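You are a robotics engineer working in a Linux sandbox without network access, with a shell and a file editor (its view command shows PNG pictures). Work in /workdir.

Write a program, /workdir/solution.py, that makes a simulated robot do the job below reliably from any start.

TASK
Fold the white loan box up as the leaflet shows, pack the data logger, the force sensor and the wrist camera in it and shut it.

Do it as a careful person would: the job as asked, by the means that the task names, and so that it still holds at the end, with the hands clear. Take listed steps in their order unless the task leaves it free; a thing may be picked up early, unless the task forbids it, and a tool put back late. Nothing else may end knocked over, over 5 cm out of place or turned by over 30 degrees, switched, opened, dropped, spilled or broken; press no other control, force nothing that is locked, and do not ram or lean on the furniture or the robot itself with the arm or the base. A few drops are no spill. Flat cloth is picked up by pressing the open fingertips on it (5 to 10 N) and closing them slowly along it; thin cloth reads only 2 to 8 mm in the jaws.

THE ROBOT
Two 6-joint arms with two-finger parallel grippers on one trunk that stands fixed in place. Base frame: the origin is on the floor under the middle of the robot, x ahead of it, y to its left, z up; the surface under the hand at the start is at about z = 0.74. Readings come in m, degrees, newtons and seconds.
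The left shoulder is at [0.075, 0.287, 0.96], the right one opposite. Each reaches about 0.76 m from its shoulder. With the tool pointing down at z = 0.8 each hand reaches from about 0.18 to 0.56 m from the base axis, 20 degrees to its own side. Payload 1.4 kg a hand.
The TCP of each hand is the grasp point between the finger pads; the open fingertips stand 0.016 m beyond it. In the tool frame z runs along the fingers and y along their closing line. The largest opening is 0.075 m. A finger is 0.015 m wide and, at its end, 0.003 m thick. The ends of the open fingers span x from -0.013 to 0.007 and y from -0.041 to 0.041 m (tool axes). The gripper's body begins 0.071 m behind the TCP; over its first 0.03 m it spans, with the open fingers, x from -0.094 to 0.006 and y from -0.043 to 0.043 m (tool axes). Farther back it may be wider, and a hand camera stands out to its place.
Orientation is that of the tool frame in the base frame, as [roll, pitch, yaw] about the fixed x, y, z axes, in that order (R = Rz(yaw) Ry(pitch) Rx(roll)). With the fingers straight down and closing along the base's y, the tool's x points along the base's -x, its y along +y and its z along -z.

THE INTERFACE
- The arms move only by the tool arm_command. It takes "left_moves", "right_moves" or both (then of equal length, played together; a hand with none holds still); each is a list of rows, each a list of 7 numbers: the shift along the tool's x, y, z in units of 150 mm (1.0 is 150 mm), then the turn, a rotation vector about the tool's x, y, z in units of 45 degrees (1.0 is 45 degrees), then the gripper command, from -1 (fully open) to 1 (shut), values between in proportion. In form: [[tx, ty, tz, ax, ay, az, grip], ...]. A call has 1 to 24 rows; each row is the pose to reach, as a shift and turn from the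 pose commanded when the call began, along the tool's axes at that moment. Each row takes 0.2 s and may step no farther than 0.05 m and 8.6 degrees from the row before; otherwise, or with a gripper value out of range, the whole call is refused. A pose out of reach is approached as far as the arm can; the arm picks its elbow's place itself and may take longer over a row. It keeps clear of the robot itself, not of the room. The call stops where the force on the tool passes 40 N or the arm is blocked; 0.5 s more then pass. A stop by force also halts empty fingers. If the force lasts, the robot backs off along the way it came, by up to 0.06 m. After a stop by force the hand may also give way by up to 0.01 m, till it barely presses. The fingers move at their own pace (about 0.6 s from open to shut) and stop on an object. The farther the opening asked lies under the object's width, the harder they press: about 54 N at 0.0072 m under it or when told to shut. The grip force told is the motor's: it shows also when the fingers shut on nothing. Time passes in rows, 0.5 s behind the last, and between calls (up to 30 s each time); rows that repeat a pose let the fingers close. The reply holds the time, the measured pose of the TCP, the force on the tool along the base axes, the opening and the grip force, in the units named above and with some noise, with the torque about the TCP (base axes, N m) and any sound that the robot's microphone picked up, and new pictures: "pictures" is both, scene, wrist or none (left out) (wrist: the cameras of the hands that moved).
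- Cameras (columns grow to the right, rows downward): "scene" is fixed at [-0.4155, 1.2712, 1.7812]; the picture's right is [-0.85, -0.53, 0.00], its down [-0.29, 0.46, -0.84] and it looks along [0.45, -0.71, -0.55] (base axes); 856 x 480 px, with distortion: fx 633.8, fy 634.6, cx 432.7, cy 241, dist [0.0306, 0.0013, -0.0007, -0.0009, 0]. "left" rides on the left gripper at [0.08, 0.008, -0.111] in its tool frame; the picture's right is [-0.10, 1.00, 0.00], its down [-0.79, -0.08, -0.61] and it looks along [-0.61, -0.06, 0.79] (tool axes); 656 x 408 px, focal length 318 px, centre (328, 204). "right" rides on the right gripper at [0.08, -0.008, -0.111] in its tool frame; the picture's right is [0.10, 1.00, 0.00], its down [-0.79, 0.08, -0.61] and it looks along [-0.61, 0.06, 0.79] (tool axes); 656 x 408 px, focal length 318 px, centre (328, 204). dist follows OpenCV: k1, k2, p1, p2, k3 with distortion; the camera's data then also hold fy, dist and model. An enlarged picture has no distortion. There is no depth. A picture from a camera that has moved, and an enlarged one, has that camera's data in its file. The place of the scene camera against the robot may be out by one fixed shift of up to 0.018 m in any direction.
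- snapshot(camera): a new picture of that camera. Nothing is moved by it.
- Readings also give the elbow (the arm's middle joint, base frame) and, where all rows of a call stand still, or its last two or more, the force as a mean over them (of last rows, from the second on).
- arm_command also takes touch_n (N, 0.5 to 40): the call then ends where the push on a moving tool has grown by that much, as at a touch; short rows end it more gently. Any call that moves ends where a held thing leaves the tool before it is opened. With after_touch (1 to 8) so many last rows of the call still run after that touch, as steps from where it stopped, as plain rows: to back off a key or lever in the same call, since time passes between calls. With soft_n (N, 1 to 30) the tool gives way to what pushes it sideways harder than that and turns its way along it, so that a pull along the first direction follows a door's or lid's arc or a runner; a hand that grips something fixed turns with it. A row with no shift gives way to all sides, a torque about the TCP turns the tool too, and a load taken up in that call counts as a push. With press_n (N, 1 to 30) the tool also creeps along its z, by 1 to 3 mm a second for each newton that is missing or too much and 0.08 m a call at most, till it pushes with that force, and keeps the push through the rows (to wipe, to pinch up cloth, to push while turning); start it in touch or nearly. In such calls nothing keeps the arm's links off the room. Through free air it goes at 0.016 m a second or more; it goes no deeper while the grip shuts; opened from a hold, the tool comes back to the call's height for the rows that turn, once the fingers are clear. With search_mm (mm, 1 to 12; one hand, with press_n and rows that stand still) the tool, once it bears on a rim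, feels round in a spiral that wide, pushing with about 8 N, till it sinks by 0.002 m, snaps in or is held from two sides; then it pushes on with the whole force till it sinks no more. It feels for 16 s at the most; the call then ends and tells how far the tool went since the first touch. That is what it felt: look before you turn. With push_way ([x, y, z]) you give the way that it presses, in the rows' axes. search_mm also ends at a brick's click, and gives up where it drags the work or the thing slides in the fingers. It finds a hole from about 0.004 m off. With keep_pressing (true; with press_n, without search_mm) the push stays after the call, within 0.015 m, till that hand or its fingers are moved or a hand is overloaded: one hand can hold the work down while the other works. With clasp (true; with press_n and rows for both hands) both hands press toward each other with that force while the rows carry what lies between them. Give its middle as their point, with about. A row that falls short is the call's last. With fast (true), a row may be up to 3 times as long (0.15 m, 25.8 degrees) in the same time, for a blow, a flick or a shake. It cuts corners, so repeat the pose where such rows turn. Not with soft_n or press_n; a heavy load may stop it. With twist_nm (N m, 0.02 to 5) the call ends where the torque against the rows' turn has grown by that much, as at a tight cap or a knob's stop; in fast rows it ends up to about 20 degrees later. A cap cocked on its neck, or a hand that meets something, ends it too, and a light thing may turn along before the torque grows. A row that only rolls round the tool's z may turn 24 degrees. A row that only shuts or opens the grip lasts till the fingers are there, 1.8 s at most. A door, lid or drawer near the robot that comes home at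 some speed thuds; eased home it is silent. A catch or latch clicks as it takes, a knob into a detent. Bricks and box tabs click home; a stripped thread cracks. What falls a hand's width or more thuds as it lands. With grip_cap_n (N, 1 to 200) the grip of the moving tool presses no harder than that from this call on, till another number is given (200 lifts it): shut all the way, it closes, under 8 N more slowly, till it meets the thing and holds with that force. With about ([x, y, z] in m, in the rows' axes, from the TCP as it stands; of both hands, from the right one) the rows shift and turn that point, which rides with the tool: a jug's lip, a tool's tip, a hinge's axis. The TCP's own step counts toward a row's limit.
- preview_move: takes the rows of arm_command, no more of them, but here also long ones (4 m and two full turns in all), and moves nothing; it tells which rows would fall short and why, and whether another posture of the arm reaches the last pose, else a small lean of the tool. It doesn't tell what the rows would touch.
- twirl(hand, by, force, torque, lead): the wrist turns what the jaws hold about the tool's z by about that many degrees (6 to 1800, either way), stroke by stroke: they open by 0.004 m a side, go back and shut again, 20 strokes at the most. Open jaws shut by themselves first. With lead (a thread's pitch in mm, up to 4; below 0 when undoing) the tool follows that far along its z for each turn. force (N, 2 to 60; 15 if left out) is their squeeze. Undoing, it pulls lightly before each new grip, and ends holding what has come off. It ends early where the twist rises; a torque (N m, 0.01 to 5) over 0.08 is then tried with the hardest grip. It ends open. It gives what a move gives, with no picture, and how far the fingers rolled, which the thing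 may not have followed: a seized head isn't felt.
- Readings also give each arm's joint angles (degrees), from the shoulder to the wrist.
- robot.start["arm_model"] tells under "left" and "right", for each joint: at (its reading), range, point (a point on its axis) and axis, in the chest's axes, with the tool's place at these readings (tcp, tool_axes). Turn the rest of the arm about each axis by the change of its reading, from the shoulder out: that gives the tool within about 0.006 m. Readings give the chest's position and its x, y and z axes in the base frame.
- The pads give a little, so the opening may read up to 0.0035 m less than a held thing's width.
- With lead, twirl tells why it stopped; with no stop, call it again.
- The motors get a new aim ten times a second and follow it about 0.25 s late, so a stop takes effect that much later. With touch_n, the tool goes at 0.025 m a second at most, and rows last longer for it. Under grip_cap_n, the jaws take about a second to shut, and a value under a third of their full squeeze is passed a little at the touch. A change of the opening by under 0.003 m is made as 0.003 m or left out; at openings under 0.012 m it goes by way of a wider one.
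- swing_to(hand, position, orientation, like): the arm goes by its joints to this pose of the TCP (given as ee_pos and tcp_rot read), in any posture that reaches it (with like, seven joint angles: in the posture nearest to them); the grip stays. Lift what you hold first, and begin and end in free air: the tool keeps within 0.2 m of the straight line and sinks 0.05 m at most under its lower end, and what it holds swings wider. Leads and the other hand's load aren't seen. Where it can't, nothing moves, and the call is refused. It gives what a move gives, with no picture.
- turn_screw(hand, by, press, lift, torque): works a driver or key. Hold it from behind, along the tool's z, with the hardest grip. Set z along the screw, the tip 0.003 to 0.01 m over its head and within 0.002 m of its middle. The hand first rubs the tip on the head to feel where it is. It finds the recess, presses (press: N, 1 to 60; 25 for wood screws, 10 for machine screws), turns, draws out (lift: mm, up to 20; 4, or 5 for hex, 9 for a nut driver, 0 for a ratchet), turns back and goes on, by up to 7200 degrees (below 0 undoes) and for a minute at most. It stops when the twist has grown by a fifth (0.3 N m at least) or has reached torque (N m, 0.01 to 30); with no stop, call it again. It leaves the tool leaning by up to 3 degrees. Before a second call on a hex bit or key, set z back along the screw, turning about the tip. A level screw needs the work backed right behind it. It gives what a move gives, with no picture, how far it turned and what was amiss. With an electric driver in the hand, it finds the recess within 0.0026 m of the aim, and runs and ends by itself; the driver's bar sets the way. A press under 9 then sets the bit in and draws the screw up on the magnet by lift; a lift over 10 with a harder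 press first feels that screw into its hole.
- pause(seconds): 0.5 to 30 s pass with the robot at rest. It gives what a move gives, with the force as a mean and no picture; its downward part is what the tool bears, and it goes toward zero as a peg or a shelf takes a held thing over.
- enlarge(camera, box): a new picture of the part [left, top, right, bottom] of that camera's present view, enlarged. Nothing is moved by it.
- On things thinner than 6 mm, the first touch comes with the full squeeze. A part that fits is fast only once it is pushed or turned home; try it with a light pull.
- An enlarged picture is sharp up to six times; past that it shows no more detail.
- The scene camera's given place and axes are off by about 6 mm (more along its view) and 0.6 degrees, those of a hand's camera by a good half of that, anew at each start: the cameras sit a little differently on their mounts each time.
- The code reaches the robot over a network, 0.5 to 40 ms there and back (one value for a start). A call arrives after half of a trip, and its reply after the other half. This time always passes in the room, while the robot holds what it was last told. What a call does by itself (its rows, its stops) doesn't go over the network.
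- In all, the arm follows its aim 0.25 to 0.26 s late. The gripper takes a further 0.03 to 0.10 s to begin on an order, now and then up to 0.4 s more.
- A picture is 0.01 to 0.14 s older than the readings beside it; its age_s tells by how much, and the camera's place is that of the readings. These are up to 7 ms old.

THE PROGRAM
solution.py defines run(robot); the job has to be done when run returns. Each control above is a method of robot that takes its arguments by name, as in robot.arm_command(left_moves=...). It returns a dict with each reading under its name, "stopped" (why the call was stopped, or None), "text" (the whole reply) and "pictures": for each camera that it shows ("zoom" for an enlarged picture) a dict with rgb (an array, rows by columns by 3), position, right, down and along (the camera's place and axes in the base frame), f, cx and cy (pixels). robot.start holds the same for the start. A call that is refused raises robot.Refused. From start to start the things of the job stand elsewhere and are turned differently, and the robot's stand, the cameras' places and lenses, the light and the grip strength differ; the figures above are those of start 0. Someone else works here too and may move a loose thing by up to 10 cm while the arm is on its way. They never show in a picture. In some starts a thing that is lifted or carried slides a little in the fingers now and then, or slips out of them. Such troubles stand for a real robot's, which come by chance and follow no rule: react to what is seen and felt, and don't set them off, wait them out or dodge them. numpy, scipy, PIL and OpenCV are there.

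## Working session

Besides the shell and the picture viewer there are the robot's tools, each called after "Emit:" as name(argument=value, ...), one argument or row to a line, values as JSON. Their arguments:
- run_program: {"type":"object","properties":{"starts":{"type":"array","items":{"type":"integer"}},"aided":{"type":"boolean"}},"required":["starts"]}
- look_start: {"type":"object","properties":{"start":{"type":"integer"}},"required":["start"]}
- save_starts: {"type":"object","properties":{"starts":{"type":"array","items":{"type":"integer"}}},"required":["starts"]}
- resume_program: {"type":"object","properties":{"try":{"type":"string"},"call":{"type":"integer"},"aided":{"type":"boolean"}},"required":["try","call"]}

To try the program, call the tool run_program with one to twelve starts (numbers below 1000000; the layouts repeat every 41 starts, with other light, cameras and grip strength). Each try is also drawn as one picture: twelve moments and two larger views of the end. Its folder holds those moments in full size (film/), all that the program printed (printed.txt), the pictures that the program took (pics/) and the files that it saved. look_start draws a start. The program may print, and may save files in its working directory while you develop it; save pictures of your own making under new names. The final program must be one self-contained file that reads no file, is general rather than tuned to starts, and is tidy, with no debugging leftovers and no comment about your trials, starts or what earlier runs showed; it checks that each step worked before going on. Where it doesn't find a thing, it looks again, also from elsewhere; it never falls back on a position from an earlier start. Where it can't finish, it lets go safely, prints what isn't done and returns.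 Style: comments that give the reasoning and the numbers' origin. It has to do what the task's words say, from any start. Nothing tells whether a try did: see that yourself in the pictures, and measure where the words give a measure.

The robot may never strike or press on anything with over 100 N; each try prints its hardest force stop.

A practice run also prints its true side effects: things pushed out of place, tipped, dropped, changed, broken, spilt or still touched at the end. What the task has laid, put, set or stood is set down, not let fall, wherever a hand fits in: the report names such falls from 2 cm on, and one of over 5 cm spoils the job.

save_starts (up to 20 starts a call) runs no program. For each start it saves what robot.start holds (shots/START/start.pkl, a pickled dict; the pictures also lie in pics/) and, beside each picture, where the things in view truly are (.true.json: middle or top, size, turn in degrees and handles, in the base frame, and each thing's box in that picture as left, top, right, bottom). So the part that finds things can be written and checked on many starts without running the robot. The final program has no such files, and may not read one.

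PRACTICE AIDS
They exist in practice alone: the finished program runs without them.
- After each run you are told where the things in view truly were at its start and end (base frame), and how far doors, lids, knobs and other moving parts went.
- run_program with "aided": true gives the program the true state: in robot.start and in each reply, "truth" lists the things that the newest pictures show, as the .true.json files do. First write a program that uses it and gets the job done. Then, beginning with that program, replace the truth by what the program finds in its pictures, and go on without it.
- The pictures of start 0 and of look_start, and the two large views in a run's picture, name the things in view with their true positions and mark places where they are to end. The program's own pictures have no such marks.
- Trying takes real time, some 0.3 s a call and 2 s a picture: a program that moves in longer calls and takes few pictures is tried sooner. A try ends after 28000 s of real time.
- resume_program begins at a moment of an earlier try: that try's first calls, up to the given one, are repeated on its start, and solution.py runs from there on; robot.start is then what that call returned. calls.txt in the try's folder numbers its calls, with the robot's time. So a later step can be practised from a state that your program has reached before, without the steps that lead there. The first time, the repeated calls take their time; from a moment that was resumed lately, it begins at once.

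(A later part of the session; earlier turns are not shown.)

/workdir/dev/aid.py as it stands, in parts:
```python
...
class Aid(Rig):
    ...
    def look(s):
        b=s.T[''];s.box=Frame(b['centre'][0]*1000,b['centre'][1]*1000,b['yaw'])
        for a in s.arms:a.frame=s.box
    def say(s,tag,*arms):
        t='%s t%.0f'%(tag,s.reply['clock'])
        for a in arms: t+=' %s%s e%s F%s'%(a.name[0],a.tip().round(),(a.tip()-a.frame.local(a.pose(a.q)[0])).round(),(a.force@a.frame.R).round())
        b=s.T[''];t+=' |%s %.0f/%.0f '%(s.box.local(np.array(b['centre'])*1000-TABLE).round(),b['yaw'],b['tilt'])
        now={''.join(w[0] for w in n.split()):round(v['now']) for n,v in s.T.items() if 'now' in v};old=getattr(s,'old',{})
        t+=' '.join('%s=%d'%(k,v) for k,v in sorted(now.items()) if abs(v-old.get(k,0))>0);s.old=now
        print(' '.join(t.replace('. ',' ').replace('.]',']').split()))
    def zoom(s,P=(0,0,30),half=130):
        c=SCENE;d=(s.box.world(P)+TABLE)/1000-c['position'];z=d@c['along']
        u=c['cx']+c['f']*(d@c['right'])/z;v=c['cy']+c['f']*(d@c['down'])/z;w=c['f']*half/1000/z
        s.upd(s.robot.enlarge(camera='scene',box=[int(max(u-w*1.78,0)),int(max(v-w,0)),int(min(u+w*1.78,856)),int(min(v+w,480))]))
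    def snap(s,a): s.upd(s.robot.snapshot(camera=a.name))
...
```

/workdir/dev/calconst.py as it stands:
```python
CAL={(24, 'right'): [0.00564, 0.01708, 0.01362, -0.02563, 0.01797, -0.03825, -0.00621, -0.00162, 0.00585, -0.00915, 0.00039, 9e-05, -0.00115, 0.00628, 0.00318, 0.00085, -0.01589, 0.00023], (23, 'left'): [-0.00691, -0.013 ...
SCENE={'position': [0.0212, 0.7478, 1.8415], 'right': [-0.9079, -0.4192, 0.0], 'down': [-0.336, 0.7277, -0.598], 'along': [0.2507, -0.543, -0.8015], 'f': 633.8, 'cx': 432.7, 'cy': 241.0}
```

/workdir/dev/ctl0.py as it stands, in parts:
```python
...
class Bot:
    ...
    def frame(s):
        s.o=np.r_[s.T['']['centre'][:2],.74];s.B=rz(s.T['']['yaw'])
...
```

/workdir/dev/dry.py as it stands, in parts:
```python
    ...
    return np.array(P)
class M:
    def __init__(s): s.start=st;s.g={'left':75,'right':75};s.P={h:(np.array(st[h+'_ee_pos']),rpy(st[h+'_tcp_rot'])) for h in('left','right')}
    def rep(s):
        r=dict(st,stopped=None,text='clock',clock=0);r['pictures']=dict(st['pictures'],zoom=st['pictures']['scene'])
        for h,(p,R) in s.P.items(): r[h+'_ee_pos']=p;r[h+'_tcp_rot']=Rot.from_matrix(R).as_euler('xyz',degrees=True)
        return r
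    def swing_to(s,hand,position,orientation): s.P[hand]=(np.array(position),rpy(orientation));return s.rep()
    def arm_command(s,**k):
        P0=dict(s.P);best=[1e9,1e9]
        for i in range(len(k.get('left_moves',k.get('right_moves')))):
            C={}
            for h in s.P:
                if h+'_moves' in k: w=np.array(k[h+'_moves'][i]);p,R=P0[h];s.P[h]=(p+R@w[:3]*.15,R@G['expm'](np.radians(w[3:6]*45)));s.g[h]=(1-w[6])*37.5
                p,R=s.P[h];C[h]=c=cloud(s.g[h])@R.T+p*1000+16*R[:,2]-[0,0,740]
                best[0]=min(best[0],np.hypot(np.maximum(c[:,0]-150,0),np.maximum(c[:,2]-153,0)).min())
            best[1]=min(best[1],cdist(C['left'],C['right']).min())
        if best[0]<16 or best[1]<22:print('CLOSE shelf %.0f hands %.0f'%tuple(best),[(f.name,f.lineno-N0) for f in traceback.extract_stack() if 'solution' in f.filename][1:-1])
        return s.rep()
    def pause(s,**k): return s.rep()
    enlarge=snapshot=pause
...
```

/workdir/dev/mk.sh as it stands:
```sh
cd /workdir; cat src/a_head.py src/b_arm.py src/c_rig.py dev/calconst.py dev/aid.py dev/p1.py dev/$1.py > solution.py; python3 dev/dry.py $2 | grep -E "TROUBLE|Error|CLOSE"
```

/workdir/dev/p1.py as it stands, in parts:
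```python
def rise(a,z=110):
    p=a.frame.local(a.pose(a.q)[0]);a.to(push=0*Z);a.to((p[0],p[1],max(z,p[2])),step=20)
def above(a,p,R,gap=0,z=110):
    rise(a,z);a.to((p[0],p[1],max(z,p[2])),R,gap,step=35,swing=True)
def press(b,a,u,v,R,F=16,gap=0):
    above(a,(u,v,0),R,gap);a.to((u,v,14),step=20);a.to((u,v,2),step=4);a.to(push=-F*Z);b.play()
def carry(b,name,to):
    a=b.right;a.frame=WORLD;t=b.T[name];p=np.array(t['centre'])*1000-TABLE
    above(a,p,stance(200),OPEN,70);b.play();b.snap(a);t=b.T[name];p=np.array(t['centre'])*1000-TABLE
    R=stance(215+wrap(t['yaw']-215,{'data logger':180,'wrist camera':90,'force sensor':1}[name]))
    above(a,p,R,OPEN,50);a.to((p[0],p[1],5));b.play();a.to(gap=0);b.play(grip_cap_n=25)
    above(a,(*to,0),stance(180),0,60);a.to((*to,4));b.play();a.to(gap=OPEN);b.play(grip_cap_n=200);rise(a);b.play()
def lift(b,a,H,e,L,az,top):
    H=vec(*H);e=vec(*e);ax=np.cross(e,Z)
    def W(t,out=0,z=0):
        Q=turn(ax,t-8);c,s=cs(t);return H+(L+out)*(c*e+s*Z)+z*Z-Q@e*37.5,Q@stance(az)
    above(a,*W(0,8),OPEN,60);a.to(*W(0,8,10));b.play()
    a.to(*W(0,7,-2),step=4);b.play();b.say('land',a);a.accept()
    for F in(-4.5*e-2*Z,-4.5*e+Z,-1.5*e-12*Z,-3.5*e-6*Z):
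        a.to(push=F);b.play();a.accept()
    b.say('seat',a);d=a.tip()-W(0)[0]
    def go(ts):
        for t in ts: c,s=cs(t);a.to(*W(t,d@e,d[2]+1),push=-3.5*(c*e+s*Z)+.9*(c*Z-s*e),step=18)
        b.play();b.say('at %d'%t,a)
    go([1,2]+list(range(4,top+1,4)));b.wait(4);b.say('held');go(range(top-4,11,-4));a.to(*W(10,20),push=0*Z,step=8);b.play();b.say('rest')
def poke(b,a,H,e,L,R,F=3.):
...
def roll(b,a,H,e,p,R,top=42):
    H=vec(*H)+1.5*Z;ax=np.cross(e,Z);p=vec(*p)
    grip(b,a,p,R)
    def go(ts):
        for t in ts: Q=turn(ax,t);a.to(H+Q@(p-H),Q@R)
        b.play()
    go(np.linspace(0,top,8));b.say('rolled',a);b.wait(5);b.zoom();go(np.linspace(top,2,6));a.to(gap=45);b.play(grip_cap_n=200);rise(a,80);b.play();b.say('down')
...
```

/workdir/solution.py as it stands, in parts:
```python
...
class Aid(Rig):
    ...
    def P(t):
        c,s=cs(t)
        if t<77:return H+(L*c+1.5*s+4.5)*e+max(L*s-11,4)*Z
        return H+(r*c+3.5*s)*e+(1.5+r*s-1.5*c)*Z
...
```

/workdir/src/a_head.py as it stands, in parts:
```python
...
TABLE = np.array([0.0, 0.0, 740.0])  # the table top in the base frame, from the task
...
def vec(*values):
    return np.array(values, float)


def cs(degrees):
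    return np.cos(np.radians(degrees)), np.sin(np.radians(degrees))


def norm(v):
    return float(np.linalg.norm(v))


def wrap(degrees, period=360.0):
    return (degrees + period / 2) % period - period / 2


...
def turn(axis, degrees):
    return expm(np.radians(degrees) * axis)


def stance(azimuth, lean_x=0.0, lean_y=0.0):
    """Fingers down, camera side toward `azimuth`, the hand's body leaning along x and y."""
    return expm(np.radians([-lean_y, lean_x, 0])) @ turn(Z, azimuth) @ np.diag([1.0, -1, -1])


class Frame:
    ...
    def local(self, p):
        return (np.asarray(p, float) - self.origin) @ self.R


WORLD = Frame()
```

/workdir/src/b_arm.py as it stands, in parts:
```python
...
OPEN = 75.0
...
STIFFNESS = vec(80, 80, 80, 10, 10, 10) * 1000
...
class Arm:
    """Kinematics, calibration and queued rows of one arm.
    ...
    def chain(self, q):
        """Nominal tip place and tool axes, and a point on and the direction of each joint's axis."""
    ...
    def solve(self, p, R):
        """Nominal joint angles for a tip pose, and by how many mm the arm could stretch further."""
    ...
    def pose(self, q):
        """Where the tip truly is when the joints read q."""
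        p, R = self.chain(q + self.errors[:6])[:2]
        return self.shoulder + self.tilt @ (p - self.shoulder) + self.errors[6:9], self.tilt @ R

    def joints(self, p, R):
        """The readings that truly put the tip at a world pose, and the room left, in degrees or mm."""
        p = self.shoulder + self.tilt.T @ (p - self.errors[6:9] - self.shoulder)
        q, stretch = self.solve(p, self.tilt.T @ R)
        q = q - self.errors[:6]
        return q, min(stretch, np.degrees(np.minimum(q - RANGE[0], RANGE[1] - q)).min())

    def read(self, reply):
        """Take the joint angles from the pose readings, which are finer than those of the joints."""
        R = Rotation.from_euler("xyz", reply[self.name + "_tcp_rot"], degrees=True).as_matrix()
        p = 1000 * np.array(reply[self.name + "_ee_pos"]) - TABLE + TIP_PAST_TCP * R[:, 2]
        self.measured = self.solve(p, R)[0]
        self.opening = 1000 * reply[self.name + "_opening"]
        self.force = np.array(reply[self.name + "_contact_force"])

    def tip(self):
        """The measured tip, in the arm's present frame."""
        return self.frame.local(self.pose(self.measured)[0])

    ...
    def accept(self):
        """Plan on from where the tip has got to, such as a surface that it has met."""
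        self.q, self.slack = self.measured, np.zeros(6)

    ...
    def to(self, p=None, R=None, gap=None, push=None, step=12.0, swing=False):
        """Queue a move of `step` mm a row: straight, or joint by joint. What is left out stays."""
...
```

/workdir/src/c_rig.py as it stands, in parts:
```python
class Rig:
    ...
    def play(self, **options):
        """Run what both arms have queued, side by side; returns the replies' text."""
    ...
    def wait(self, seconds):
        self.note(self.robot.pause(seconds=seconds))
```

```bash
cd /workdir && python3 - <<'EOF'
s=open('dev/p1.py').read()
s=s.replace("def lift(b,a,H,e,L,az,top):\n","def lift(b,a,H,e,L,az,top):\n    o=b.arms[a is b.left];N=o.push[2]*Z\n")
s=s.replace("        a.to(push=F);b.play();a.accept()\n","        a.to(push=F);o.to(push=N+2.5*e);b.play();a.accept()\n")
s=s.replace("a.to(*W(10,20),push=0*Z,step=8);","a.to(*W(10,20),push=0*Z,step=8);o.to(push=N);").replace("b.play();b.say('land',a);","b.play();")
s+='''def fold(b,a,H,e,L,R,t0,F=4.):
    o=b.arms[a is b.left];N=o.push[2]*Z
    H=vec(*H);e=vec(*e);r=L-13
    def W(t,out=0):
        c,s=cs(t);g=max(25,L*c+16)
        p=H+(L*c+1.5*s)*e+max(L*s-12,4)*Z if t<77 else H+(r*c+1.5*s)*e+(1.5+r*s-1.5*c)*Z
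        return p+(out-g/2)*e,R,g+2*out
    above(a,*W(t0,5),80);a.to(*W(t0,5));b.play();b.say('low',a)
    a.to(*W(t0),push=-F*e);o.to(push=N+.7*F*e);b.play();b.say('seat',a)
    for T in(range(int(t0)+8,61,8),range(70,101,10),range(110,141,10)):
        for t in T: a.to(*W(t),push=-F*e if t<=90 else .8*F*(cs(t)[0]*Z-cs(t)[1]*e),step=6)
        b.play();b.say('at %d'%t,a)
    a.to(push=-2*e-8*Z);o.to(push=N);b.play();b.wait(6);b.say('held',a)
    p,_,g=W(115);a.to(p+3*Z,push=0*Z);a.to(H+40*Z,gap=60);rise(a,80);b.play();b.say('free')
'''
open('dev/p1.py','w').write(s)
EOF
cat > dev/e14.py <<'EOF'
def main(b,L,R):
    rise(L);b.play()
    press(b,R,115,-50,stance(200,-20,-30),16);b.say('hold',R)
    lift(b,L,(86.5,50,0),-X,222.2,90,36)
    lift(b,L,(86.5,50,0),-X,222.2,90,40)
    above(L,(0,160,0),stance(90),0,150);rise(R,60);b.play();b.look();b.say('free')
    press(b,R,-5,-60,stance(230,-10,-30),16)
    fold(b,L,(86.5,45,0),X,49.2,stance(90,0,20),b.T['right side']['now']);L.to((60,160,120));b.play();rise(R);b.play();b.look()
    press(b,R,-115,-55,stance(250,0,-25),14)
    roll(b,L,(-86.5,0,0),X,(89,50,24),stance(90,0,20),45);rise(R);b.play()
EOF
sh dev/mk.sh e14 385,77,0
```

```text
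TROUBLE the left hand cannot reach [359. 127.  89.] [296, 378, 324, 322, 202]
```

```bash
cd /workdir && sed -i 's/Q=turn(ax,t-8);c,s=cs(t)/Q=turn(ax,min(t-8,22));c,s=cs(t)/' dev/p1.py && sh dev/mk.sh e14 385,77,0
```

```text
(no output)
```

Emit:
resume_program(
  try="035_start23",
  call=36,
  aided=true,
)

```text
start 23: the program ran to its end; ended at 174 s after 47 calls; force stops 0; side effects: none; picture: runs/037_start23/film.png
truly, at the start (base frame, m): white loan box middle [0.402, 0.118, 0.741], turned 7.0 degrees; data logger middle [0.292, -0.13, 0.75], turned -66.0 degrees; white loan box inside top [0.402, 0.12, 0.743], turned 7.0 degrees; force sensor middle [0.478, -0.267, 0.75], turned 37.0 degrees; wrist camera middle [0.465, -0.187, 0.75], turned -157.0 degrees; white loan box inner wall middle [0.421, -0.042, 0.741], turned to 0.0 degrees (shut 90.0, open 0.0); white loan box left side middle [0.292, 0.105, 0.741], turned to 0.0 degrees (shut 90.0, open 0.0); white loan box wall top middle [0.418, -0.015, 0.741], turned to -0.0 degrees (shut 90.0, open 0.0); white loan box left front ear middle [0.304, -0.001, 0.741], turned to -0.0 degrees (shut 90.0, open 0.0); white loan box left back ear middle [0.28, 0.21, 0.741], turned to 0.0 degrees (shut 90.0, open 0.0); white loan box front wall middle [0.415, 0.013, 0.741], turned to -0.0 degrees (shut 90.0, open 0.0); white loan box back wall middle [0.39, 0.224, 0.741], turned to -0.0 degrees (shut 90.0, open 0.0); white loan box left lid wing middle [0.278, 0.315, 0.741], turned to 0.0 degrees (shut 90.0, open 0.0); white loan box right front ear middle [0.525, 0.024, 0.741], turned to -0.0 degrees (shut 90.0, open 0.0); white loan box lid middle [0.378, 0.324, 0.741], turned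 to 0.0 degrees (shut 90.0, open 0.0); white loan box right side middle [0.513, 0.131, 0.741], turned to 0.0 degrees (shut 90.0, open 0.0)
truly, at the end (base frame, m): white loan box middle [0.378, 0.083, 0.742], turned 2.0 degrees; data logger middle [0.294, -0.268, 0.75], turned -179.0 degrees; white loan box inside top [0.378, 0.085, 0.743], turned 2.0 degrees; force sensor middle [0.478, -0.267, 0.75], turned 37.0 degrees; white loan box right back ear middle [0.479, 0.192, 0.758], turned to 0.0 degrees (shut 90.0, open 0.0); white loan box right side middle [0.483, 0.087, 0.758], turned to 41.0 degrees (shut 90.0, open 0.0); white loan box left front ear middle [0.271, -0.029, 0.742], turned to 0.2 degrees (shut 90.0, open 0.0); white loan box back wall middle [0.374, 0.189, 0.742], turned to -0.0 degrees (shut 90.0, open 0.0); white loan box left side middle [0.267, 0.079, 0.742], turned to -0.0 degrees (shut 90.0, open 0.0); white loan box front wall middle [0.382, -0.023, 0.742], turned to 0.7 degrees (shut 90.0, open 0.0); white loan box right front ear middle [0.487, -0.021, 0.758], turned to 1.3 degrees (shut 90.0, open 0.0); white loan box wall top middle [0.383, -0.051, 0.742], turned to -0.6 degrees (shut 90.0, open 0.0); white loan box right lid wing middle [0.471, 0.297, 0.742], turned to 1.4 degrees (shut 90.0, open 0.0); white loan box inner wall middle [0.384, -0.079, 0.742], turned to -0.8 degrees (shut 90.0, open 0.0); white loan box lid middle [0.37, 0.29, 0.742], turned to 0.0 degrees (shut 90.0, open 0.0); white loan box left back ear middle [0.263, 0.184, 0.742], turned to 0.1 degrees (shut 90.0, open 0.0)
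truly, parts that move: white loan box inner wall turns from 90 (shut) to 0 (open) degrees: 0 at the start, -0.9 to 0 on the way, -0.8 at the end; white loan box left side turns from 90 (shut) to 0 (open) degrees: 0 at the start, -0.1 to 1.3 on the way, -0 at the end; white loan box wall top turns from 90 (shut) to 0 (open) degrees: -0 at the start, -0.7 to 0.1 on the way, -0.6 at the end; white loan box left front ear turns from 90 (shut) to 0 (open) degrees: -0 at the start, -0 to 0.2 on the way, 0.2 at the end; white loan box left back ear turns from 90 (shut) to 0 (open) degrees: 0 at the start, 0 to 0.1 on the way, 0.1 at the end; white loan box front wall turns from 90 (shut) to 0 (open) degrees: -0 at the start, -0 to 0.9 on the way, 0.7 at the end; white loan box back wall turns from 90 (shut) to 0 (open) degrees: -0 at the start, -0 to 0.6 on the way, -0 at the end; white loan box left lid wing turns from 90 (shut) to 0 (open) degrees: 0 at the start, 0 to 0.1 on the way, 0 at the end
hold t73 r[108 -51 -3] e[-7 -1 -5] F[-0 -1 19] |[1 1 2] 0/0
seat t83 l[-97 50 5] e[0 0 0] F[-3 1 8] |[1 1 2] 0/0
at 36 t86 l[-39 48 111] e[18 -2 -5] F[-2 1 0] |[1 2 6] -1/3 bw=1 rs=3
held t90 |[1 2 6] -1/3 fw=1
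at 12 t92 l[-73 46 46] e[18 -4 2] F[ 2 -1 -1] |[1 2 6] -1/3
rest t93 |[1 2 6] -1/3
seat t100 l[-99 52 5] e[0 0 0] F[-3 1 7] |[1 2 5] -1/2 bw=0 rs=2
at 40 t104 l[-29 48 124] e[21 -2 -6] F[-2 1 -0] |[2 5 6] -2/3 iw=-1 ls=1 rfe=1 rs=3 wt=-1
held t108 |[2 5 6] -2/3
at 12 t110 l[-76 47 46] e[18 -3 2] F[ 1 -1 -1] |[2 5 6] -2/3
rest t111 |[2 5 6] -2/3
free t114 |[0 0 2] -2/0 rlw=1 rs=8
low t123 l[104 47 3] e[-4 2 -1] F[-0 1 2] |[-0 1 1] -2/0
seat t124 l[100 47 5] e[-3 2 1] F[7 0 0] |[-0 1 1] -2/0 rs=11
at 55 t126 l[98 51 22] e[ 4 6 -6] F[ 9 0 -3] |[-5 1 2] 0/0 rs=33
at 100 t128 l[81 54 40] e[11 9 2] F[6 1 2] |[-9 1 1] 2/0 rs=66
at 140 t130 l[78 52 36] e[30 7 10] F[7 2 4] |[-9 1 1] 2/0 rs=71
held t138 l[59 51 27] e[12 6 1] F[3 1 4] |[-9 1 1] 2/0 rs=94
free t140 |[-9 1 1] 2/0 rs=52
grip 0.0 t156 l[86 51 21] e[-3 1 -3] F[-0 1 2] |[0 0 2] 2/0 ls=0 rs=41
rolled t159 l[ 18 52 138] e[-4 2 -4] F[1 0 0] |[0 0 2] 2/0
down t171 |[0 0 2] 2/0
```

```bash
cd /workdir && cat > dev/p1.py <<'EOF'
def here(a): p,R=a.pose(a.q);return a.frame.local(p),a.frame.R.T@R
def rise(a,z=110):
    p=here(a)[0];a.to(push=0*Z);a.to((p[0],p[1],max(z,p[2])),step=20)
def above(a,p,R,gap=0,z=110):
    rise(a,z);a.to((p[0],p[1],max(z,p[2])),R,gap,step=35,swing=True)
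def press(b,a,u,v,R,F=16,gap=0):
    above(a,(u,v,0),R,gap);a.to((u,v,14),step=20);a.to((u,v,2),step=4);a.to(push=-F*Z);b.play()
def carry(b,name,to):
    a=b.right;a.frame=WORLD;t=b.T[name];p=np.array(t['centre'])*1000-TABLE
    above(a,p,stance(200),OPEN,70);b.play();b.snap(a);t=b.T[name];p=np.array(t['centre'])*1000-TABLE
    R=stance(215+wrap(t['yaw']-215,{'data logger':180,'wrist camera':90,'force sensor':1}[name]))
    above(a,p,R,OPEN,50);a.to((p[0],p[1],5));b.play();a.to(gap=0);b.play(grip_cap_n=25)
    above(a,(*to,0),stance(180),0,60);a.to((*to,4));b.play();a.to(gap=OPEN);b.play(grip_cap_n=200);rise(a);b.play()
def drag(b,holds,goal,F=10):
    for a,p,R in holds: above(a,(*p,0),R,OPEN if len(holds)==1 else 0,60);a.to((*p,14),step=20);a.to((*p,2),step=4);a.to(push=-F*Z)
    b.play();mu=.3
    for i in range(3):
        for a,p,R in holds:
            a.accept();a.frame=goal;d=vec(*p,0)-a.tip()*[1,1,0]
            a.to(push=-F*Z+mu*F*d/max(norm(d),4))
        b.play()
        n=max(norm(vec(*p,2)-a.tip()) for a,p,R in holds)/6
        for a,p,R in holds: a.to((*p,2),R,step=max(norm(vec(*p,2)-a.tip())/n,.3))
        b.play();b.say('drag',*[h[0] for h in holds])
        if max(norm(vec(*p,2)-a.tip()) for a,p,R in holds)<7:break
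        mu+=.05
    for a,p,R in holds: a.accept();a.to(push=-F*Z);rise(a,40)
    b.play();b.look();print(b.box.origin,b.box.yaw)
def lift(b,a,H,e,L,az,top,lean,follow):
    H=vec(*H);e=vec(*e);ax=np.cross(e,Z)
    def W(t,out=0,z=0):
        Q=turn(ax,min(t*follow-lean,24));c,s=cs(t);return H+(L+out)*(c*e+s*Z)+z*Z-Q@e*37.5,Q@stance(az)
    above(a,*W(0,8),OPEN,60);a.to(*W(0,8,10));b.play()
    a.to(*W(0,7,-2),step=4);b.play();a.accept()
    for F in(-4.5*e-2*Z,-4.5*e+Z,-1.5*e-12*Z,-3.5*e-6*Z):
        a.to(push=F);b.play();a.accept()
    b.say('seat',a);d=a.tip()-W(0)[0]
    def go(ts):
        for t in ts: c,s=cs(t);a.to(*W(t,d@e,d[2]+1),push=-3.5*(c*e+s*Z)+.9*(c*Z-s*e),step=30)
        b.play()
    go([1,3]+list(range(6,top+1,6)));b.say('top',a);b.wait(4);b.say('held');go(range(top-6,11,-6));a.to(*W(10,20),push=0*Z,step=8);b.play();b.say('rest')
def brace(b,a):
    o=b.arms[a is b.left];o.to(push=o.frame.R.T@vec(*(-.7*a.push[:2]),o.push[2]))
def shove(b,a,way,limit,tol=3):
    for i in range(3):
        lag=(here(a)[0]-a.tip())@way;F=a.frame.R.T@a.push
        if lag<tol or F@way>limit-.1:break
        p,_,points,axes=a.chain(a.q);give=((np.cross(axes,p-points)@a.frame.R@way)**2/STIFFNESS).sum()
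        a.to(push=F+way*min(lag/give,limit-F@way));brace(b,a);b.play()
def fold(b,a,H,e,L,R,t0,F=4.):
    H=vec(*H);e=vec(*e)
    def W(t,out=0):
        c,s=cs(t);g=min(L*c+25,OPEN-2*out)
        return H+(L*c+1.5*s+out-g/2)*e+np.clip(L*s-12,4,24)*Z,R,g+2*out
    above(a,*W(t0,5),80);a.to(*W(t0,5));b.play()
    a.to(*W(t0),push=-F*e);brace(b,a);b.play();b.say('seat',a)
    for t in np.linspace(t0,65,4)[1:]:
        a.to(*W(t),step=6);b.play();shove(b,a,-e,9);b.say('at %d %.1f'%(t,norm(a.push)),a)
    a.to(H+24*Z,gap=0);b.play();a.to(push=0*Z);o=b.arms[a is b.left];rise(o,30);b.play();b.say('gripped %.1f'%a.opening,a)
def roll(b,a,H,axis,angle,**k):
    p,R=here(a);H=vec(*H)
    for t in np.linspace(0,angle,int(abs(angle)/6)+2)[1:]: Q=turn(axis,t);a.to(H+Q@(p-H),Q@R,**k)
EOF
cat > dev/e14.py <<'EOF'
def main(b,L,R):
    rise(L);b.play()
    press(b,R,115,-50,stance(200,-20,-30),14);b.say('hold',R)
    lift(b,L,(86.5,50,0),-X,222.2,90,30,8,1)
    lift(b,L,(86.5,50,0),-X,222.2,90,42,16,.8)
    above(L,(0,160,0),stance(90),0,150);rise(R,60);b.play();b.look();b.say('free')
    press(b,R,-5,-60,stance(230,-10,-30),16)
    fold(b,L,(86.5,45,0),X,49.2,stance(90,0,20),b.T['right side']['now'])
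    above(R,(-60,-150,0),stance(250,0,-25),0,60);b.play()
    roll(b,L,(86.5,0,1.5),-Y,52,push=-2*Z);b.play();b.say('rolled',L);b.wait(6);b.zoom();roll(b,L,(86.5,0,1.5),Y,52,push=0*Z);b.play();b.say('back',L)
    press(b,R,-115,-55,stance(250,0,-25),14)
    roll(b,L,(-86.5,0,1.5),-Y,48);b.play();b.say('rolled',L);b.wait(6);b.zoom();roll(b,L,(-86.5,0,1.5),Y,24);b.play();rise(R,60);b.play();roll(b,L,(-86.5,0,1.5),Y,24);L.to(gap=40);rise(L,80);b.play();b.look();b.say('down')
    L.to((60,160,120));b.play()
    press(b,R,20,-60,stance(230,0,-30),16)
    fold(b,L,(-86.5,45,0),-X,49.2,stance(90,0,20),b.T['left side']['now'])
    above(R,(0,-200,0),stance(230,0,-25),0,80);b.play()
    roll(b,L,(-86.5,0,1.5),Y,50,push=-2*Z);b.play();b.say('rolled',L);b.wait(6);b.zoom();roll(b,L,(-86.5,0,1.5),-Y,50,push=0*Z);L.to(gap=40);rise(L,80);b.play();b.say('back',L)
EOF
sh dev/mk.sh e14 385,77,0
```

```text
CLOSE shelf 96 hands 18 [('main', 8), ('fold', -3)]
CLOSE shelf 116 hands 21 [('main', 9)]
```

```bash
cd /workdir && sed -i 's/86.5,45,0/86.5,55,0/' dev/e14.py && sh dev/mk.sh e14 385,77,0
```

```text
(no output)
```

Emit:
resume_program(
  try="035_start23",
  call=36,
  aided=true,
)

```text
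start 23: the program ran to its end; ended at 190 s after 63 calls; force stops 0; side effects: loan box left side is still touched; picture: runs/038_start23/film.png
truly, at the start (base frame, m): white loan box middle [0.402, 0.118, 0.741], turned 7.0 degrees; data logger middle [0.292, -0.13, 0.75], turned -66.0 degrees; white loan box inside top [0.402, 0.12, 0.743], turned 7.0 degrees; force sensor middle [0.478, -0.267, 0.75], turned 37.0 degrees; wrist camera middle [0.465, -0.187, 0.75], turned -157.0 degrees; white loan box inner wall middle [0.421, -0.042, 0.741], turned to 0.0 degrees (shut 90.0, open 0.0); white loan box left side middle [0.292, 0.105, 0.741], turned to 0.0 degrees (shut 90.0, open 0.0); white loan box wall top middle [0.418, -0.015, 0.741], turned to -0.0 degrees (shut 90.0, open 0.0); white loan box left front ear middle [0.304, -0.001, 0.741], turned to -0.0 degrees (shut 90.0, open 0.0); white loan box left back ear middle [0.28, 0.21, 0.741], turned to 0.0 degrees (shut 90.0, open 0.0); white loan box front wall middle [0.415, 0.013, 0.741], turned to -0.0 degrees (shut 90.0, open 0.0); white loan box back wall middle [0.39, 0.224, 0.741], turned to -0.0 degrees (shut 90.0, open 0.0); white loan box left lid wing middle [0.278, 0.315, 0.741], turned to 0.0 degrees (shut 90.0, open 0.0); white loan box right front ear middle [0.525, 0.024, 0.741], turned to -0.0 degrees (shut 90.0, open 0.0); white loan box lid middle [0.378, 0.324, 0.741], turned to 0.0 degrees (shut 90.0, open 0.0); white loan box right side middle [0.513, 0.131, 0.741], turned to 0.0 degrees (shut 90.0, open 0.0)
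truly, at the end (base frame, m): white loan box middle [0.427, 0.084, 0.742], turned -5.0 degrees; data logger middle [0.294, -0.268, 0.75], turned -179.0 degrees; white loan box inside top [0.427, 0.086, 0.743], turned -5.0 degrees; wrist camera middle [0.387, -0.268, 0.75], turned 180.0 degrees; white loan box left back ear middle [0.335, 0.199, 0.76], turned to 0.2 degrees (shut 90.0, open 0.0); white loan box left side middle [0.325, 0.094, 0.761], turned to 50.1 degrees (shut 90.0, open 0.0); white loan box inner wall middle [0.413, -0.077, 0.743], turned to -0.3 degrees (shut 90.0, open 0.0); white loan box wall top middle [0.415, -0.049, 0.743], turned to -0.2 degrees (shut 90.0, open 0.0); white loan box back wall middle [0.437, 0.19, 0.741], turned to 0.3 degrees (shut 90.0, open 0.0); white loan box front wall middle [0.418, -0.022, 0.743], turned to 0.5 degrees (shut 90.0, open 0.0); white loan box left front ear middle [0.316, -0.014, 0.761], turned to 0.4 degrees (shut 90.0, open 0.0); white loan box left lid wing middle [0.346, 0.303, 0.742], turned to 0.6 degrees (shut 90.0, open 0.0); white loan box right front ear middle [0.508, -0.031, 0.767], turned to -1.0 degrees (shut 90.0, open 0.0); white loan box lid middle [0.446, 0.291, 0.741], turned to -0.0 degrees (shut 90.0, open 0.0); white loan box right back ear middle [0.527, 0.182, 0.766], turned to -1.0 degrees (shut 90.0, open 0.0); white loan box right side middle [0.517, 0.076, 0.766], turned to 82.3 degrees (shut 90.0, open 0.0)
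truly, parts that move: white loan box inner wall turns from 90 (shut) to 0 (open) degrees: 0 at the start, -1.5 to 0 on the way, -0.3 at the end; white loan box left side turns from 90 (shut) to 0 (open) degrees: 0 at the start, 0 to 50.1 on the way, 50.1 at the end; white loan box wall top turns from 90 (shut) to 0 (open) degrees: -0 at the start, -3.6 to 0.1 on the way, -0.2 at the end; white loan box left front ear turns from 90 (shut) to 0 (open) degrees: -0 at the start, -0.5 to 0.4 on the way, 0.4 at the end; white loan box left back ear turns from 90 (shut) to 0 (open) degrees: 0 at the start, -0.1 to 0.2 on the way, 0.2 at the end; white loan box front wall turns from 90 (shut) to 0 (open) degrees: -0 at the start, -0 to 2.8 on the way, 0.5 at the end; white loan box back wall turns from 90 (shut) to 0 (open) degrees: -0 at the start, -0.6 to 7.9 on the way, 0.3 at the end; white loan box left lid wing turns from 90 (shut) to 0 (open) degrees: 0 at the start, 0 to 0.6 on the way, 0.6 at the end
hold t72 r[109 -50 -1] e[-6 -0 -3] F[-1 -2 19] |[1 1 2] 0/0
seat t82 l[-96 51 5] e[0 0 0] F[-2 -0 7] |[1 1 2] 0/0
top t84 l[-68 52 93] e[ 2 2 -4] F[-6 2 1] |[12 2 43] -1/28 bw=8 fw=2 ls=5 rs=28
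held t89 |[2 2 6] -1/3 bw=0 fw=0 ls=0 rs=3
rest t91 |[2 2 6] -1/3
seat t99 l[-94 45 11] e[0 0 0] F[-2 1 7] |[2 2 6] -1/3
top t101 l[-34 49 125] e[ 5 -1 -10] F[-6 1 -0] |[21 6 53] -3/33 bw=3 fw=3 iw=-1 ls=32 rfe=2 rs=32 wt=-4
held t106 |[22 6 53] -3/33 iw=-2 ls=29
rest t109 |[ 7 10 5] -5/2 bw=0 fw=1 iw=-1 ls=12 rfe=1 rs=2 wt=-1
free t112 |[0 0 2] -5/0 rlw=1 rs=8
seat t121 l[96 56 5] e[-3 1 1] F[7 2 0] |[0 0 1] -5/0 rs=9
at 26 4.0 t122 l[97 57 8] e[ 0 2 -2] F[ 6 1 -0] |[-1 -0 1] -4/0 rs=14
at 45 4.0 t124 l[95 59 18] e[ 3 4 -5] F[ 9 1 -2] |[-2 -0 2] -3/0 rs=27
at 65 6.6 t127 l[91 64 22] e[ 5 9 -2] F[ 8 3 -1] |[-7 0 1] -1/0 rs=34
gripped 2.2 t130 l[73 62 44] e[-13 7 20] F[-2 2 8] |[-17 2 2] -1/0 rs=82
rolled t134 l[78 54 31] e[10 -1 16] F[-1 2 9] |[28 -3 1] -5/0 fw=0 iw=0 rbe=-4 rs=139 wt=0
back t143 l[120 50 45] e[34 -5 21] F[-1 -0 5] |[39 -8 3] -5/1 bw=1 rbe=-1 rfe=-1 rs=97
rolled t152 l[ 23 58 158] e[10 3 12] F[4 1 1] |[-6 1 77] -3/39 bw=0 rs=103
down t167 |[0 0 2] -5/0 rs=83
seat t179 l[-96 56 4] e[2 1 0] F[-6 -0 1] |[0 0 1] -5/0 llw=1 ls=11
at 29 4.0 t180 l[-97 56 9] e[-1 1 -3] F[-4 -0 -2] |[1 0 2] -5/0 ls=16
at 47 4.4 t182 l[-95 59 19] e[-3 4 -5] F[-5 0 -4] |[3 1 2] -6/0 bw=-1 fw=1 ls=29
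at 65 7.6 t185 l[-92 64 20] e[-6 9 -4] F[-8 3 -0] |[7 1 2] -9/0 bw=0 ls=31 rs=82
gripped 5.3 t188 l[-86 60 32] e[0 5 8] F[-3 1 9] |[31 6 2] -5/0 fw=0 ls=50
TROUBLE the left hand cannot reach [332. 142.  16.] [296, 377, 360, 202]
end t190 l[-86 59 32] e[-15 4 15] F[-2 1 8] r[ -3 -203 78] e[-3 -3 -2] F[ 2 1 -0] |[31 6 2] -5/0
```

```bash
cd /workdir && python3 - <<'EOF'
s=open('dev/p1.py').read()
i=s.index('def lift(');j=s.index('def brace(')
s=s[:i]+'''def lift(b,a,H,e,az,top,lean,curl):
    H=vec(*H);e=vec(*e);ax=np.cross(e,Z);D=lambda t:turn(ax,t)@e
    def W(t,out=0,z=0):
        Q=turn(ax,t*(1-.4*curl)-lean);return H+173*D(t)+(49.2+out)*D(t+curl*t)+z*Z-Q@e*37.5,Q@stance(az)
    above(a,*W(0,8),OPEN,60);a.to(*W(0,8,10));b.play()
    a.to(*W(0,7,-2),step=4);b.play();a.accept()
    for F in (-8*Z,-4*e-4*Z,-4.5*e-2*Z) if curl else (-4.5*e-2*Z,-4.5*e+Z,-1.5*e-12*Z,-3.5*e-6*Z):
        a.to(push=F);b.play();a.accept()
    b.say('seat',a);d=a.tip()-W(0)[0]
    def go(ts):
        for t in ts: a.to(*W(t,d@e,d[2]+1),push=-(3.5+curl)*D(t)+.9*(1-.6*curl)*D(t+90),step=30)
        b.play()
    st=3 if curl else 6
    go([1,3]+list(range(6,top+1,st)));b.say('top',a);b.wait(5);b.say('held');go(range(top-6,11,-6));a.to(here(a)[0]+20*e,push=0*Z,step=8);b.play();b.say('rest')
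'''+s[j:]
i=s.index('def fold(');j=s.index('def roll(')
s=s[:i]+'''def fold(b,a,H,e,L,R,t0,F=4.):
    H=vec(*H);e=vec(*e);ax=np.cross(e,Z);under=min(L*cs(t0)[1]-2,24)
    def W(t,out=0):
        c,s=cs(t);g=min(L*c+25,OPEN-2*out);Q=turn(ax,-5*(70-t)/(70-t0))
        return H+(L*c+1.5*s+out)*e-Q@e*(g/2+out)+(L*s-under-2*(t-t0)/(70-t0))*Z,Q@R,g+2*out
    above(a,*W(t0,8),80);a.to(*W(t0,8));b.play()
    a.to(*W(t0),push=-F*e);brace(b,a);b.play();b.say('seat',a)
    for t in np.linspace(t0,70,4)[1:]:
        a.to(*W(t),step=6);b.play();shove(b,a,-e,9);b.say('at %d %.1f'%(t,norm(a.push)),a)
    a.to(H+(L-under-2)*Z,gap=0);b.play();a.accept();a.to(push=0*Z);o=b.arms[a is b.left];rise(o,30);b.play();a.accept();b.say('gripped %.1f'%a.opening,a)
def ear(b,a,su,sv):
    H=vec(su*89,sv*78.3,0);way=su*sv;t0=30;az=90*sv+way*t0
    p=H+36*vec(*cs(az),0)+27*Z;az=180+wrap(az+way*55-180,180)-way*55
    above(a,p+su*10*X,stance(az),55,75);a.to(p+su*10*X);b.play();a.to(p,gap=0);b.play();a.accept();b.say('ear %.1f'%a.opening,a)
    roll(b,a,H,way*Z,143-t0);b.play();b.say('twisted',a);b.wait(6);roll(b,a,H,way*Z,-55);a.to(gap=30);rise(a,75);b.play();b.say('free');b.look()
'''+s[j:]+'''def overfold(b,a,e,angle=50):
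    H=here(a)[0]*[1,1,0]+1.5*Z;ax=np.cross(e,Z)
    roll(b,a,H,ax,angle,push=-2*Z);b.play();b.say('rolled',a);b.wait(6);roll(b,a,H,ax,-angle,push=0*Z);a.to(gap=40);rise(a,80);b.play();b.say('back');b.look()
'''
open('dev/p1.py','w').write(s)
s=open('dev/dry.py').read()
s=s.replace("                best[0]=min(","""                a=ARM[h];P=a.chain(a.solve(p*1000+16*R[:,2]-[0,0,740],R)[0])[2];ball=np.r_[np.eye(3),-np.eye(3)]*33
                C[h]=np.vstack([c]+[x+ball for x in [P[4],*np.linspace(P[3],P[2],7)]])
                best[0]=min(""").replace("class M:","ARM={h:G['Arm'](h,G['vec'](60,y,220)) for h,y in(('left',300),('right',-300))}\nclass M:")
open('dev/dry.py','w').write(s)
EOF
cat > dev/e14.py <<'EOF'
def main(b,L,R):
    rise(L);b.play()
    press(b,R,115,-25,stance(215,-20,-30),16);b.say('hold',R)
    lift(b,L,(86.5,30,0),-X,90,30,8,0)
    lift(b,L,(86.5,30,0),-X,90,45,16,1)
    above(L,(0,160,0),stance(90),0,150);rise(R,60);b.play();b.look();b.say('free')
    for s,n in((1,'right side'),(-1,'left side')):
        press(b,R,-25*s,-50,stance(230,-10,-30),18)
        fold(b,L,(86.5*s,50,0),s*X,49.2,stance(90,0,25),b.T[n]['now'])
        above(R,(0,-200,0),stance(230,0,-25),0,80);b.play();overfold(b,L,s*X,48);L.to((0,150,100));b.play()
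    press(b,L,0,120,stance(130,0,20),12)
    ear(b,R,1,-1);ear(b,R,-1,-1);R.to((0,-150,90));rise(L,80);b.play()
    press(b,R,0,-115,stance(230,0,-20),12)
    ear(b,L,1,1);ear(b,L,-1,1);rise(R);L.to((0,300,120));b.play();b.zoom()
EOF
sh dev/mk.sh e14 385,77,0; sh dev/mk.sh e14 395,87,-6
```

```text
CLOSE shelf 98 hands 17 [('main', 4), ('lift', -29), ('go', -31)]
CLOSE shelf 73 hands 20 [('main', 9), ('fold', -11)]
CLOSE shelf 106 hands 20 [('main', 10)]
CLOSE shelf 63 hands 19 [('main', 9), ('fold', -11)]
CLOSE shelf 97 hands 22 [('main', 10)]
TROUBLE the left hand cannot reach [386. 132.  41.] [296, 379, 369, 366, 202]
```

```bash
cd /workdir && cat > /tmp/t.py <<'EOF'
exec(open('src/a_head.py').read());exec(open('src/b_arm.py').read())
np.set_printoptions(precision=0,suppress=True)
for name,y,az,sg in(('left',135,90,1),('left',80,90,1),('right',30,270,-1),('right',80,270,-1)):
  a=Arm(name,vec(60,300 if name=='left' else -300,220))
  for x in(270,310):
    print(name,x,y,[ (l,np.degrees(a.joints(vec(x,y,1.5)+turn(Y,50)@(40*Z),turn(Y,50)@stance(az,0,sg*l))[0])[3:].round().tolist()) for l in(0,15,25,40)])
EOF
python3 /tmp/t.py
```

```text
left 270 135 [(0, [94.0, 68.0, -71.0]), (15, [86.0, 58.0, -73.0]), (25, [82.0, 52.0, -75.0]), (40, [75.0, 41.0, -78.0])]
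left 310 135 [(0, [107.0, 70.0, -72.0]), (15, [98.0, 60.0, -75.0]), (25, [92.0, 53.0, -76.0]), (40, [84.0, 42.0, -79.0])]
left 270 80 [(0, [101.0, 64.0, -66.0]), (15, [89.0, 54.0, -67.0]), (25, [81.0, 47.0, -68.0]), (40, [69.0, 36.0, -68.0])]
left 310 80 [(0, [119.0, 66.0, -68.0]), (15, [103.0, 56.0, -69.0]), (25, [93.0, 48.0, -70.0]), (40, [80.0, 37.0, -70.0])]
right 270 30 [(0, [115.0, 58.0, -58.0]), (15, [108.0, 47.0, -56.0]), (25, [85.0, 41.0, -53.0]), (40, [58.0, 31.0, -46.0])]
right 310 30 [(0, [116.0, 59.0, -60.0]), (15, [110.0, 49.0, -59.0]), (25, [105.0, 42.0, -57.0]), (40, [72.0, 31.0, -50.0])]
right 270 80 [(0, [113.0, 55.0, -54.0]), (15, [105.0, 45.0, -51.0]), (25, [97.0, 39.0, -47.0]), (40, [54.0, 30.0, -36.0])]
right 310 80 [(0, [114.0, 57.0, -57.0]), (15, [107.0, 47.0, -54.0]), (25, [100.0, 40.0, -51.0]), (40, [71.0, 30.0, -41.0])]
```

```bash
cd /workdir && sed -i 's/stance(90,0,25)/stance(90,0,35)/; s/115,-25,/115,-32,/; s/86.5,30,0/86.5,35,0/' dev/e14.py && sed -i 's/under=min(L\*cs(t0)\[1\]-2,24)/under=min(L*cs(t0)[1]-3,24)/' dev/p1.py && sh dev/mk.sh e14 385,77,0
```

```text
(no output)
```

Emit:
resume_program(
  try="035_start23",
  call=36,
  aided=true,
)

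```text
start 23: the program ran to its end; ended at 273 s after 76 calls; force stops 0; side effects: none; picture: runs/039_start23/film.png
truly, at the start (base frame, m): white loan box middle [0.402, 0.118, 0.741], turned 7.0 degrees; data logger middle [0.292, -0.13, 0.75], turned -66.0 degrees; white loan box inside top [0.402, 0.12, 0.743], turned 7.0 degrees; force sensor middle [0.478, -0.267, 0.75], turned 37.0 degrees; wrist camera middle [0.465, -0.187, 0.75], turned -157.0 degrees; white loan box inner wall middle [0.421, -0.042, 0.741], turned to 0.0 degrees (shut 90.0, open 0.0); white loan box left side middle [0.292, 0.105, 0.741], turned to 0.0 degrees (shut 90.0, open 0.0); white loan box wall top middle [0.418, -0.015, 0.741], turned to -0.0 degrees (shut 90.0, open 0.0); white loan box left front ear middle [0.304, -0.001, 0.741], turned to -0.0 degrees (shut 90.0, open 0.0); white loan box left back ear middle [0.28, 0.21, 0.741], turned to 0.0 degrees (shut 90.0, open 0.0); white loan box front wall middle [0.415, 0.013, 0.741], turned to -0.0 degrees (shut 90.0, open 0.0); white loan box back wall middle [0.39, 0.224, 0.741], turned to -0.0 degrees (shut 90.0, open 0.0); white loan box left lid wing middle [0.278, 0.315, 0.741], turned to 0.0 degrees (shut 90.0, open 0.0); white loan box right front ear middle [0.525, 0.024, 0.741], turned to -0.0 degrees (shut 90.0, open 0.0); white loan box lid middle [0.378, 0.324, 0.741], turned to 0.0 degrees (shut 90.0, open 0.0); white loan box right side middle [0.513, 0.131, 0.741], turned to 0.0 degrees (shut 90.0, open 0.0)
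truly, at the end (base frame, m): white loan box middle [0.385, 0.079, 0.742], turned 5.0 degrees; data logger middle [0.294, -0.268, 0.75], turned -179.0 degrees; white loan box inside top [0.385, 0.08, 0.743], turned 5.0 degrees; force sensor middle [0.478, -0.267, 0.75], turned 37.0 degrees; wrist camera middle [0.387, -0.268, 0.75], turned 180.0 degrees; white loan box wall top middle [0.396, -0.055, 0.742], turned to 0.2 degrees (shut 90.0, open 0.0); white loan box front wall middle [0.393, -0.027, 0.742], turned to -0.0 degrees (shut 90.0, open 0.0); white loan box inner wall middle [0.398, -0.082, 0.742], turned to -0.0 degrees (shut 90.0, open 0.0); white loan box lid flap middle [0.36, 0.381, 0.742], turned to -0.1 degrees (shut 90.0, open 0.0); white loan box lid middle [0.368, 0.285, 0.742], turned to 0.0 degrees (shut 90.0, open 0.0); white loan box right front ear middle [0.504, -0.02, 0.744], turned to 0.1 degrees (shut 90.0, open 0.0); white loan box left front ear middle [0.283, -0.037, 0.742], turned to -0.0 degrees (shut 90.0, open 0.0); white loan box left lid wing middle [0.267, 0.28, 0.742], turned to 0.0 degrees (shut 90.0, open 0.0); white loan box right lid wing middle [0.468, 0.297, 0.742], turned to 1.2 degrees (shut 90.0, open 0.0); white loan box right side middle [0.495, 0.088, 0.744], turned to 6.7 degrees (shut 90.0, open 0.0); white loan box left side middle [0.274, 0.07, 0.742], turned to 1.0 degrees (shut 90.0, open 0.0)
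truly, parts that move: white loan box inner wall turns from 90 (shut) to 0 (open) degrees: 0 at the start, 0 to 0 on the way, -0 at the end; white loan box left side turns from 90 (shut) to 0 (open) degrees: 0 at the start, 0 to 1.1 on the way, 1 at the end; white loan box wall top turns from 90 (shut) to 0 (open) degrees: -0 at the start, -0 to 0.2 on the way, 0.2 at the end; white loan box left front ear turns from 90 (shut) to 0 (open) degrees: -0 at the start, -0.1 to -0 on the way, -0 at the end; white loan box left back ear turns from 90 (shut) to 0 (open) degrees: 0 at the start, -0.2 to 0 on the way, -0 at the end; white loan box front wall turns from 90 (shut) to 0 (open) degrees: -0 at the start, -0 to 0.1 on the way, -0 at the end; white loan box back wall turns from 90 (shut) to 0 (open) degrees: -0 at the start, -0 to -0 on the way, -0 at the end; white loan box left lid wing turns from 90 (shut) to 0 (open) degrees: 0 at the start, 0 to 0.1 on the way, 0 at the end
hold t73 r[106 -34 -3] e[-9 -2 -5] F[-1 -1 20] |[1 1 2] 0/0
seat t83 l[-96 37 5] e[0 0 0] F[-3 -1 8] |[1 1 2] 0/0
  !! ['the left forearm leant on something, up to 18 N']
top t85 l[-38 29 90] e[31 -6 -6] F[-2 2 1] |[1 1 2] 0/0 ls=1
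held t90 |[1 1 2] 0/0
rest t93 |[1 1 2] 0/0
seat t100 l[-107 37 9] e[0 0 0] F[-5 1 3] |[1 1 2] 0/0
top t103 l[ 30 29 162] e[ 29 -6 -10] F[-2 1 -1] |[1 1 2] 0/0 rlw=1
held t109 |[1 1 2] 0/0
rest t112 |[1 1 2] 0/0
free t114 |[0 0 2] 0/0 rs=3
seat t124 l[97 49 7] e[-2 -1 0] F[ 6 -1 -1] |[0 0 1] 0/0
at 25 4.0 t125 l[95 53 15] e[-2 3 -8] F[ 8 -1 -1] |[-2 1 1] 1/0 rs=14
at 47 4.0 t126 l[89 61 23] e[ -2 11 -13] F[ 8 2 -3] |[-7 4 2] 4/0 rs=26
at 70 4.0 t127 l[52 54 32] e[-31 4 -12] F[ 2 -0 -1] |[-9 4 1] 5/0 rs=7
gripped 0.0 t130 l[47 55 35] e[0 0 0] F[-2 0 0] |[-9 4 2] 5/0
rolled t134 l[ 8 61 8] e[-15 6 -16] F[1 0 2] |[-2 0 2] 5/0
back t144 |[-2 0 2] 5/0
seat t156 l[-108 55 4] e[-9 5 -3] F[-6 3 8] |[0 1 1] 5/0
at 23 4.0 t157 l[-62 37 39] e[ 35 -13 15] F[-0 -1 -2] |[1 1 1] 5/0
at 46 4.0 t158 l[-60 42 49] e[32 -8 11] F[-2 -0 -2] |[1 1 1] 5/0
at 70 4.0 t159 l[-49 42 58] e[35 -8 11] F[-2 1 1] |[1 1 1] 5/0
gripped 0.0 t162 l[-53 43 59] e[0 0 0] F[-1 0 0] |[1 1 2] 5/0
rolled t167 l[-2 45 26] e[ 8 2 -14] F[-2 1 1] |[1 1 2] 5/0
back t177 |[1 1 2] 5/0
ear 0.0 t189 r[ 69 -108 26] e[0 0 0] F[ 4 2 -1] |[0 0 1] 5/0
twisted t193 r[ 66 -49 21] e[-3 -1 -5] F[ 4 3 -0] |[0 0 1] 5/0
free t204 |[0 0 1] 5/0
ear 0.0 t209 r[ -74 -110 26] e[0 0 0] F[-2 -1 -1] |[0 0 1] 5/0
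twisted t213 r[-66 -51 25] e[-0 1 -1] F[0 1 1] |[0 0 1] 5/0
free t223 |[0 0 1] 5/0
ear 0.0 t235 l[ 71 112 26] e[0 0 0] F[ 4 -1 -1] |[0 0 2] 5/0
twisted t239 l[63 50 24] e[-3 1 -2] F[ 2 -2 -0] |[0 0 2] 5/0
free t249 |[0 0 2] 5/0
ear 0.0 t254 l[-70 111 25] e[0 0 0] F[-1 -1 1] |[0 0 2] 5/0
twisted t258 l[-67 49 24] e[-1 1 -2] F[ 1 -0 -0] |[0 0 2] 5/0
free t269 |[0 0 2] 5/0
```

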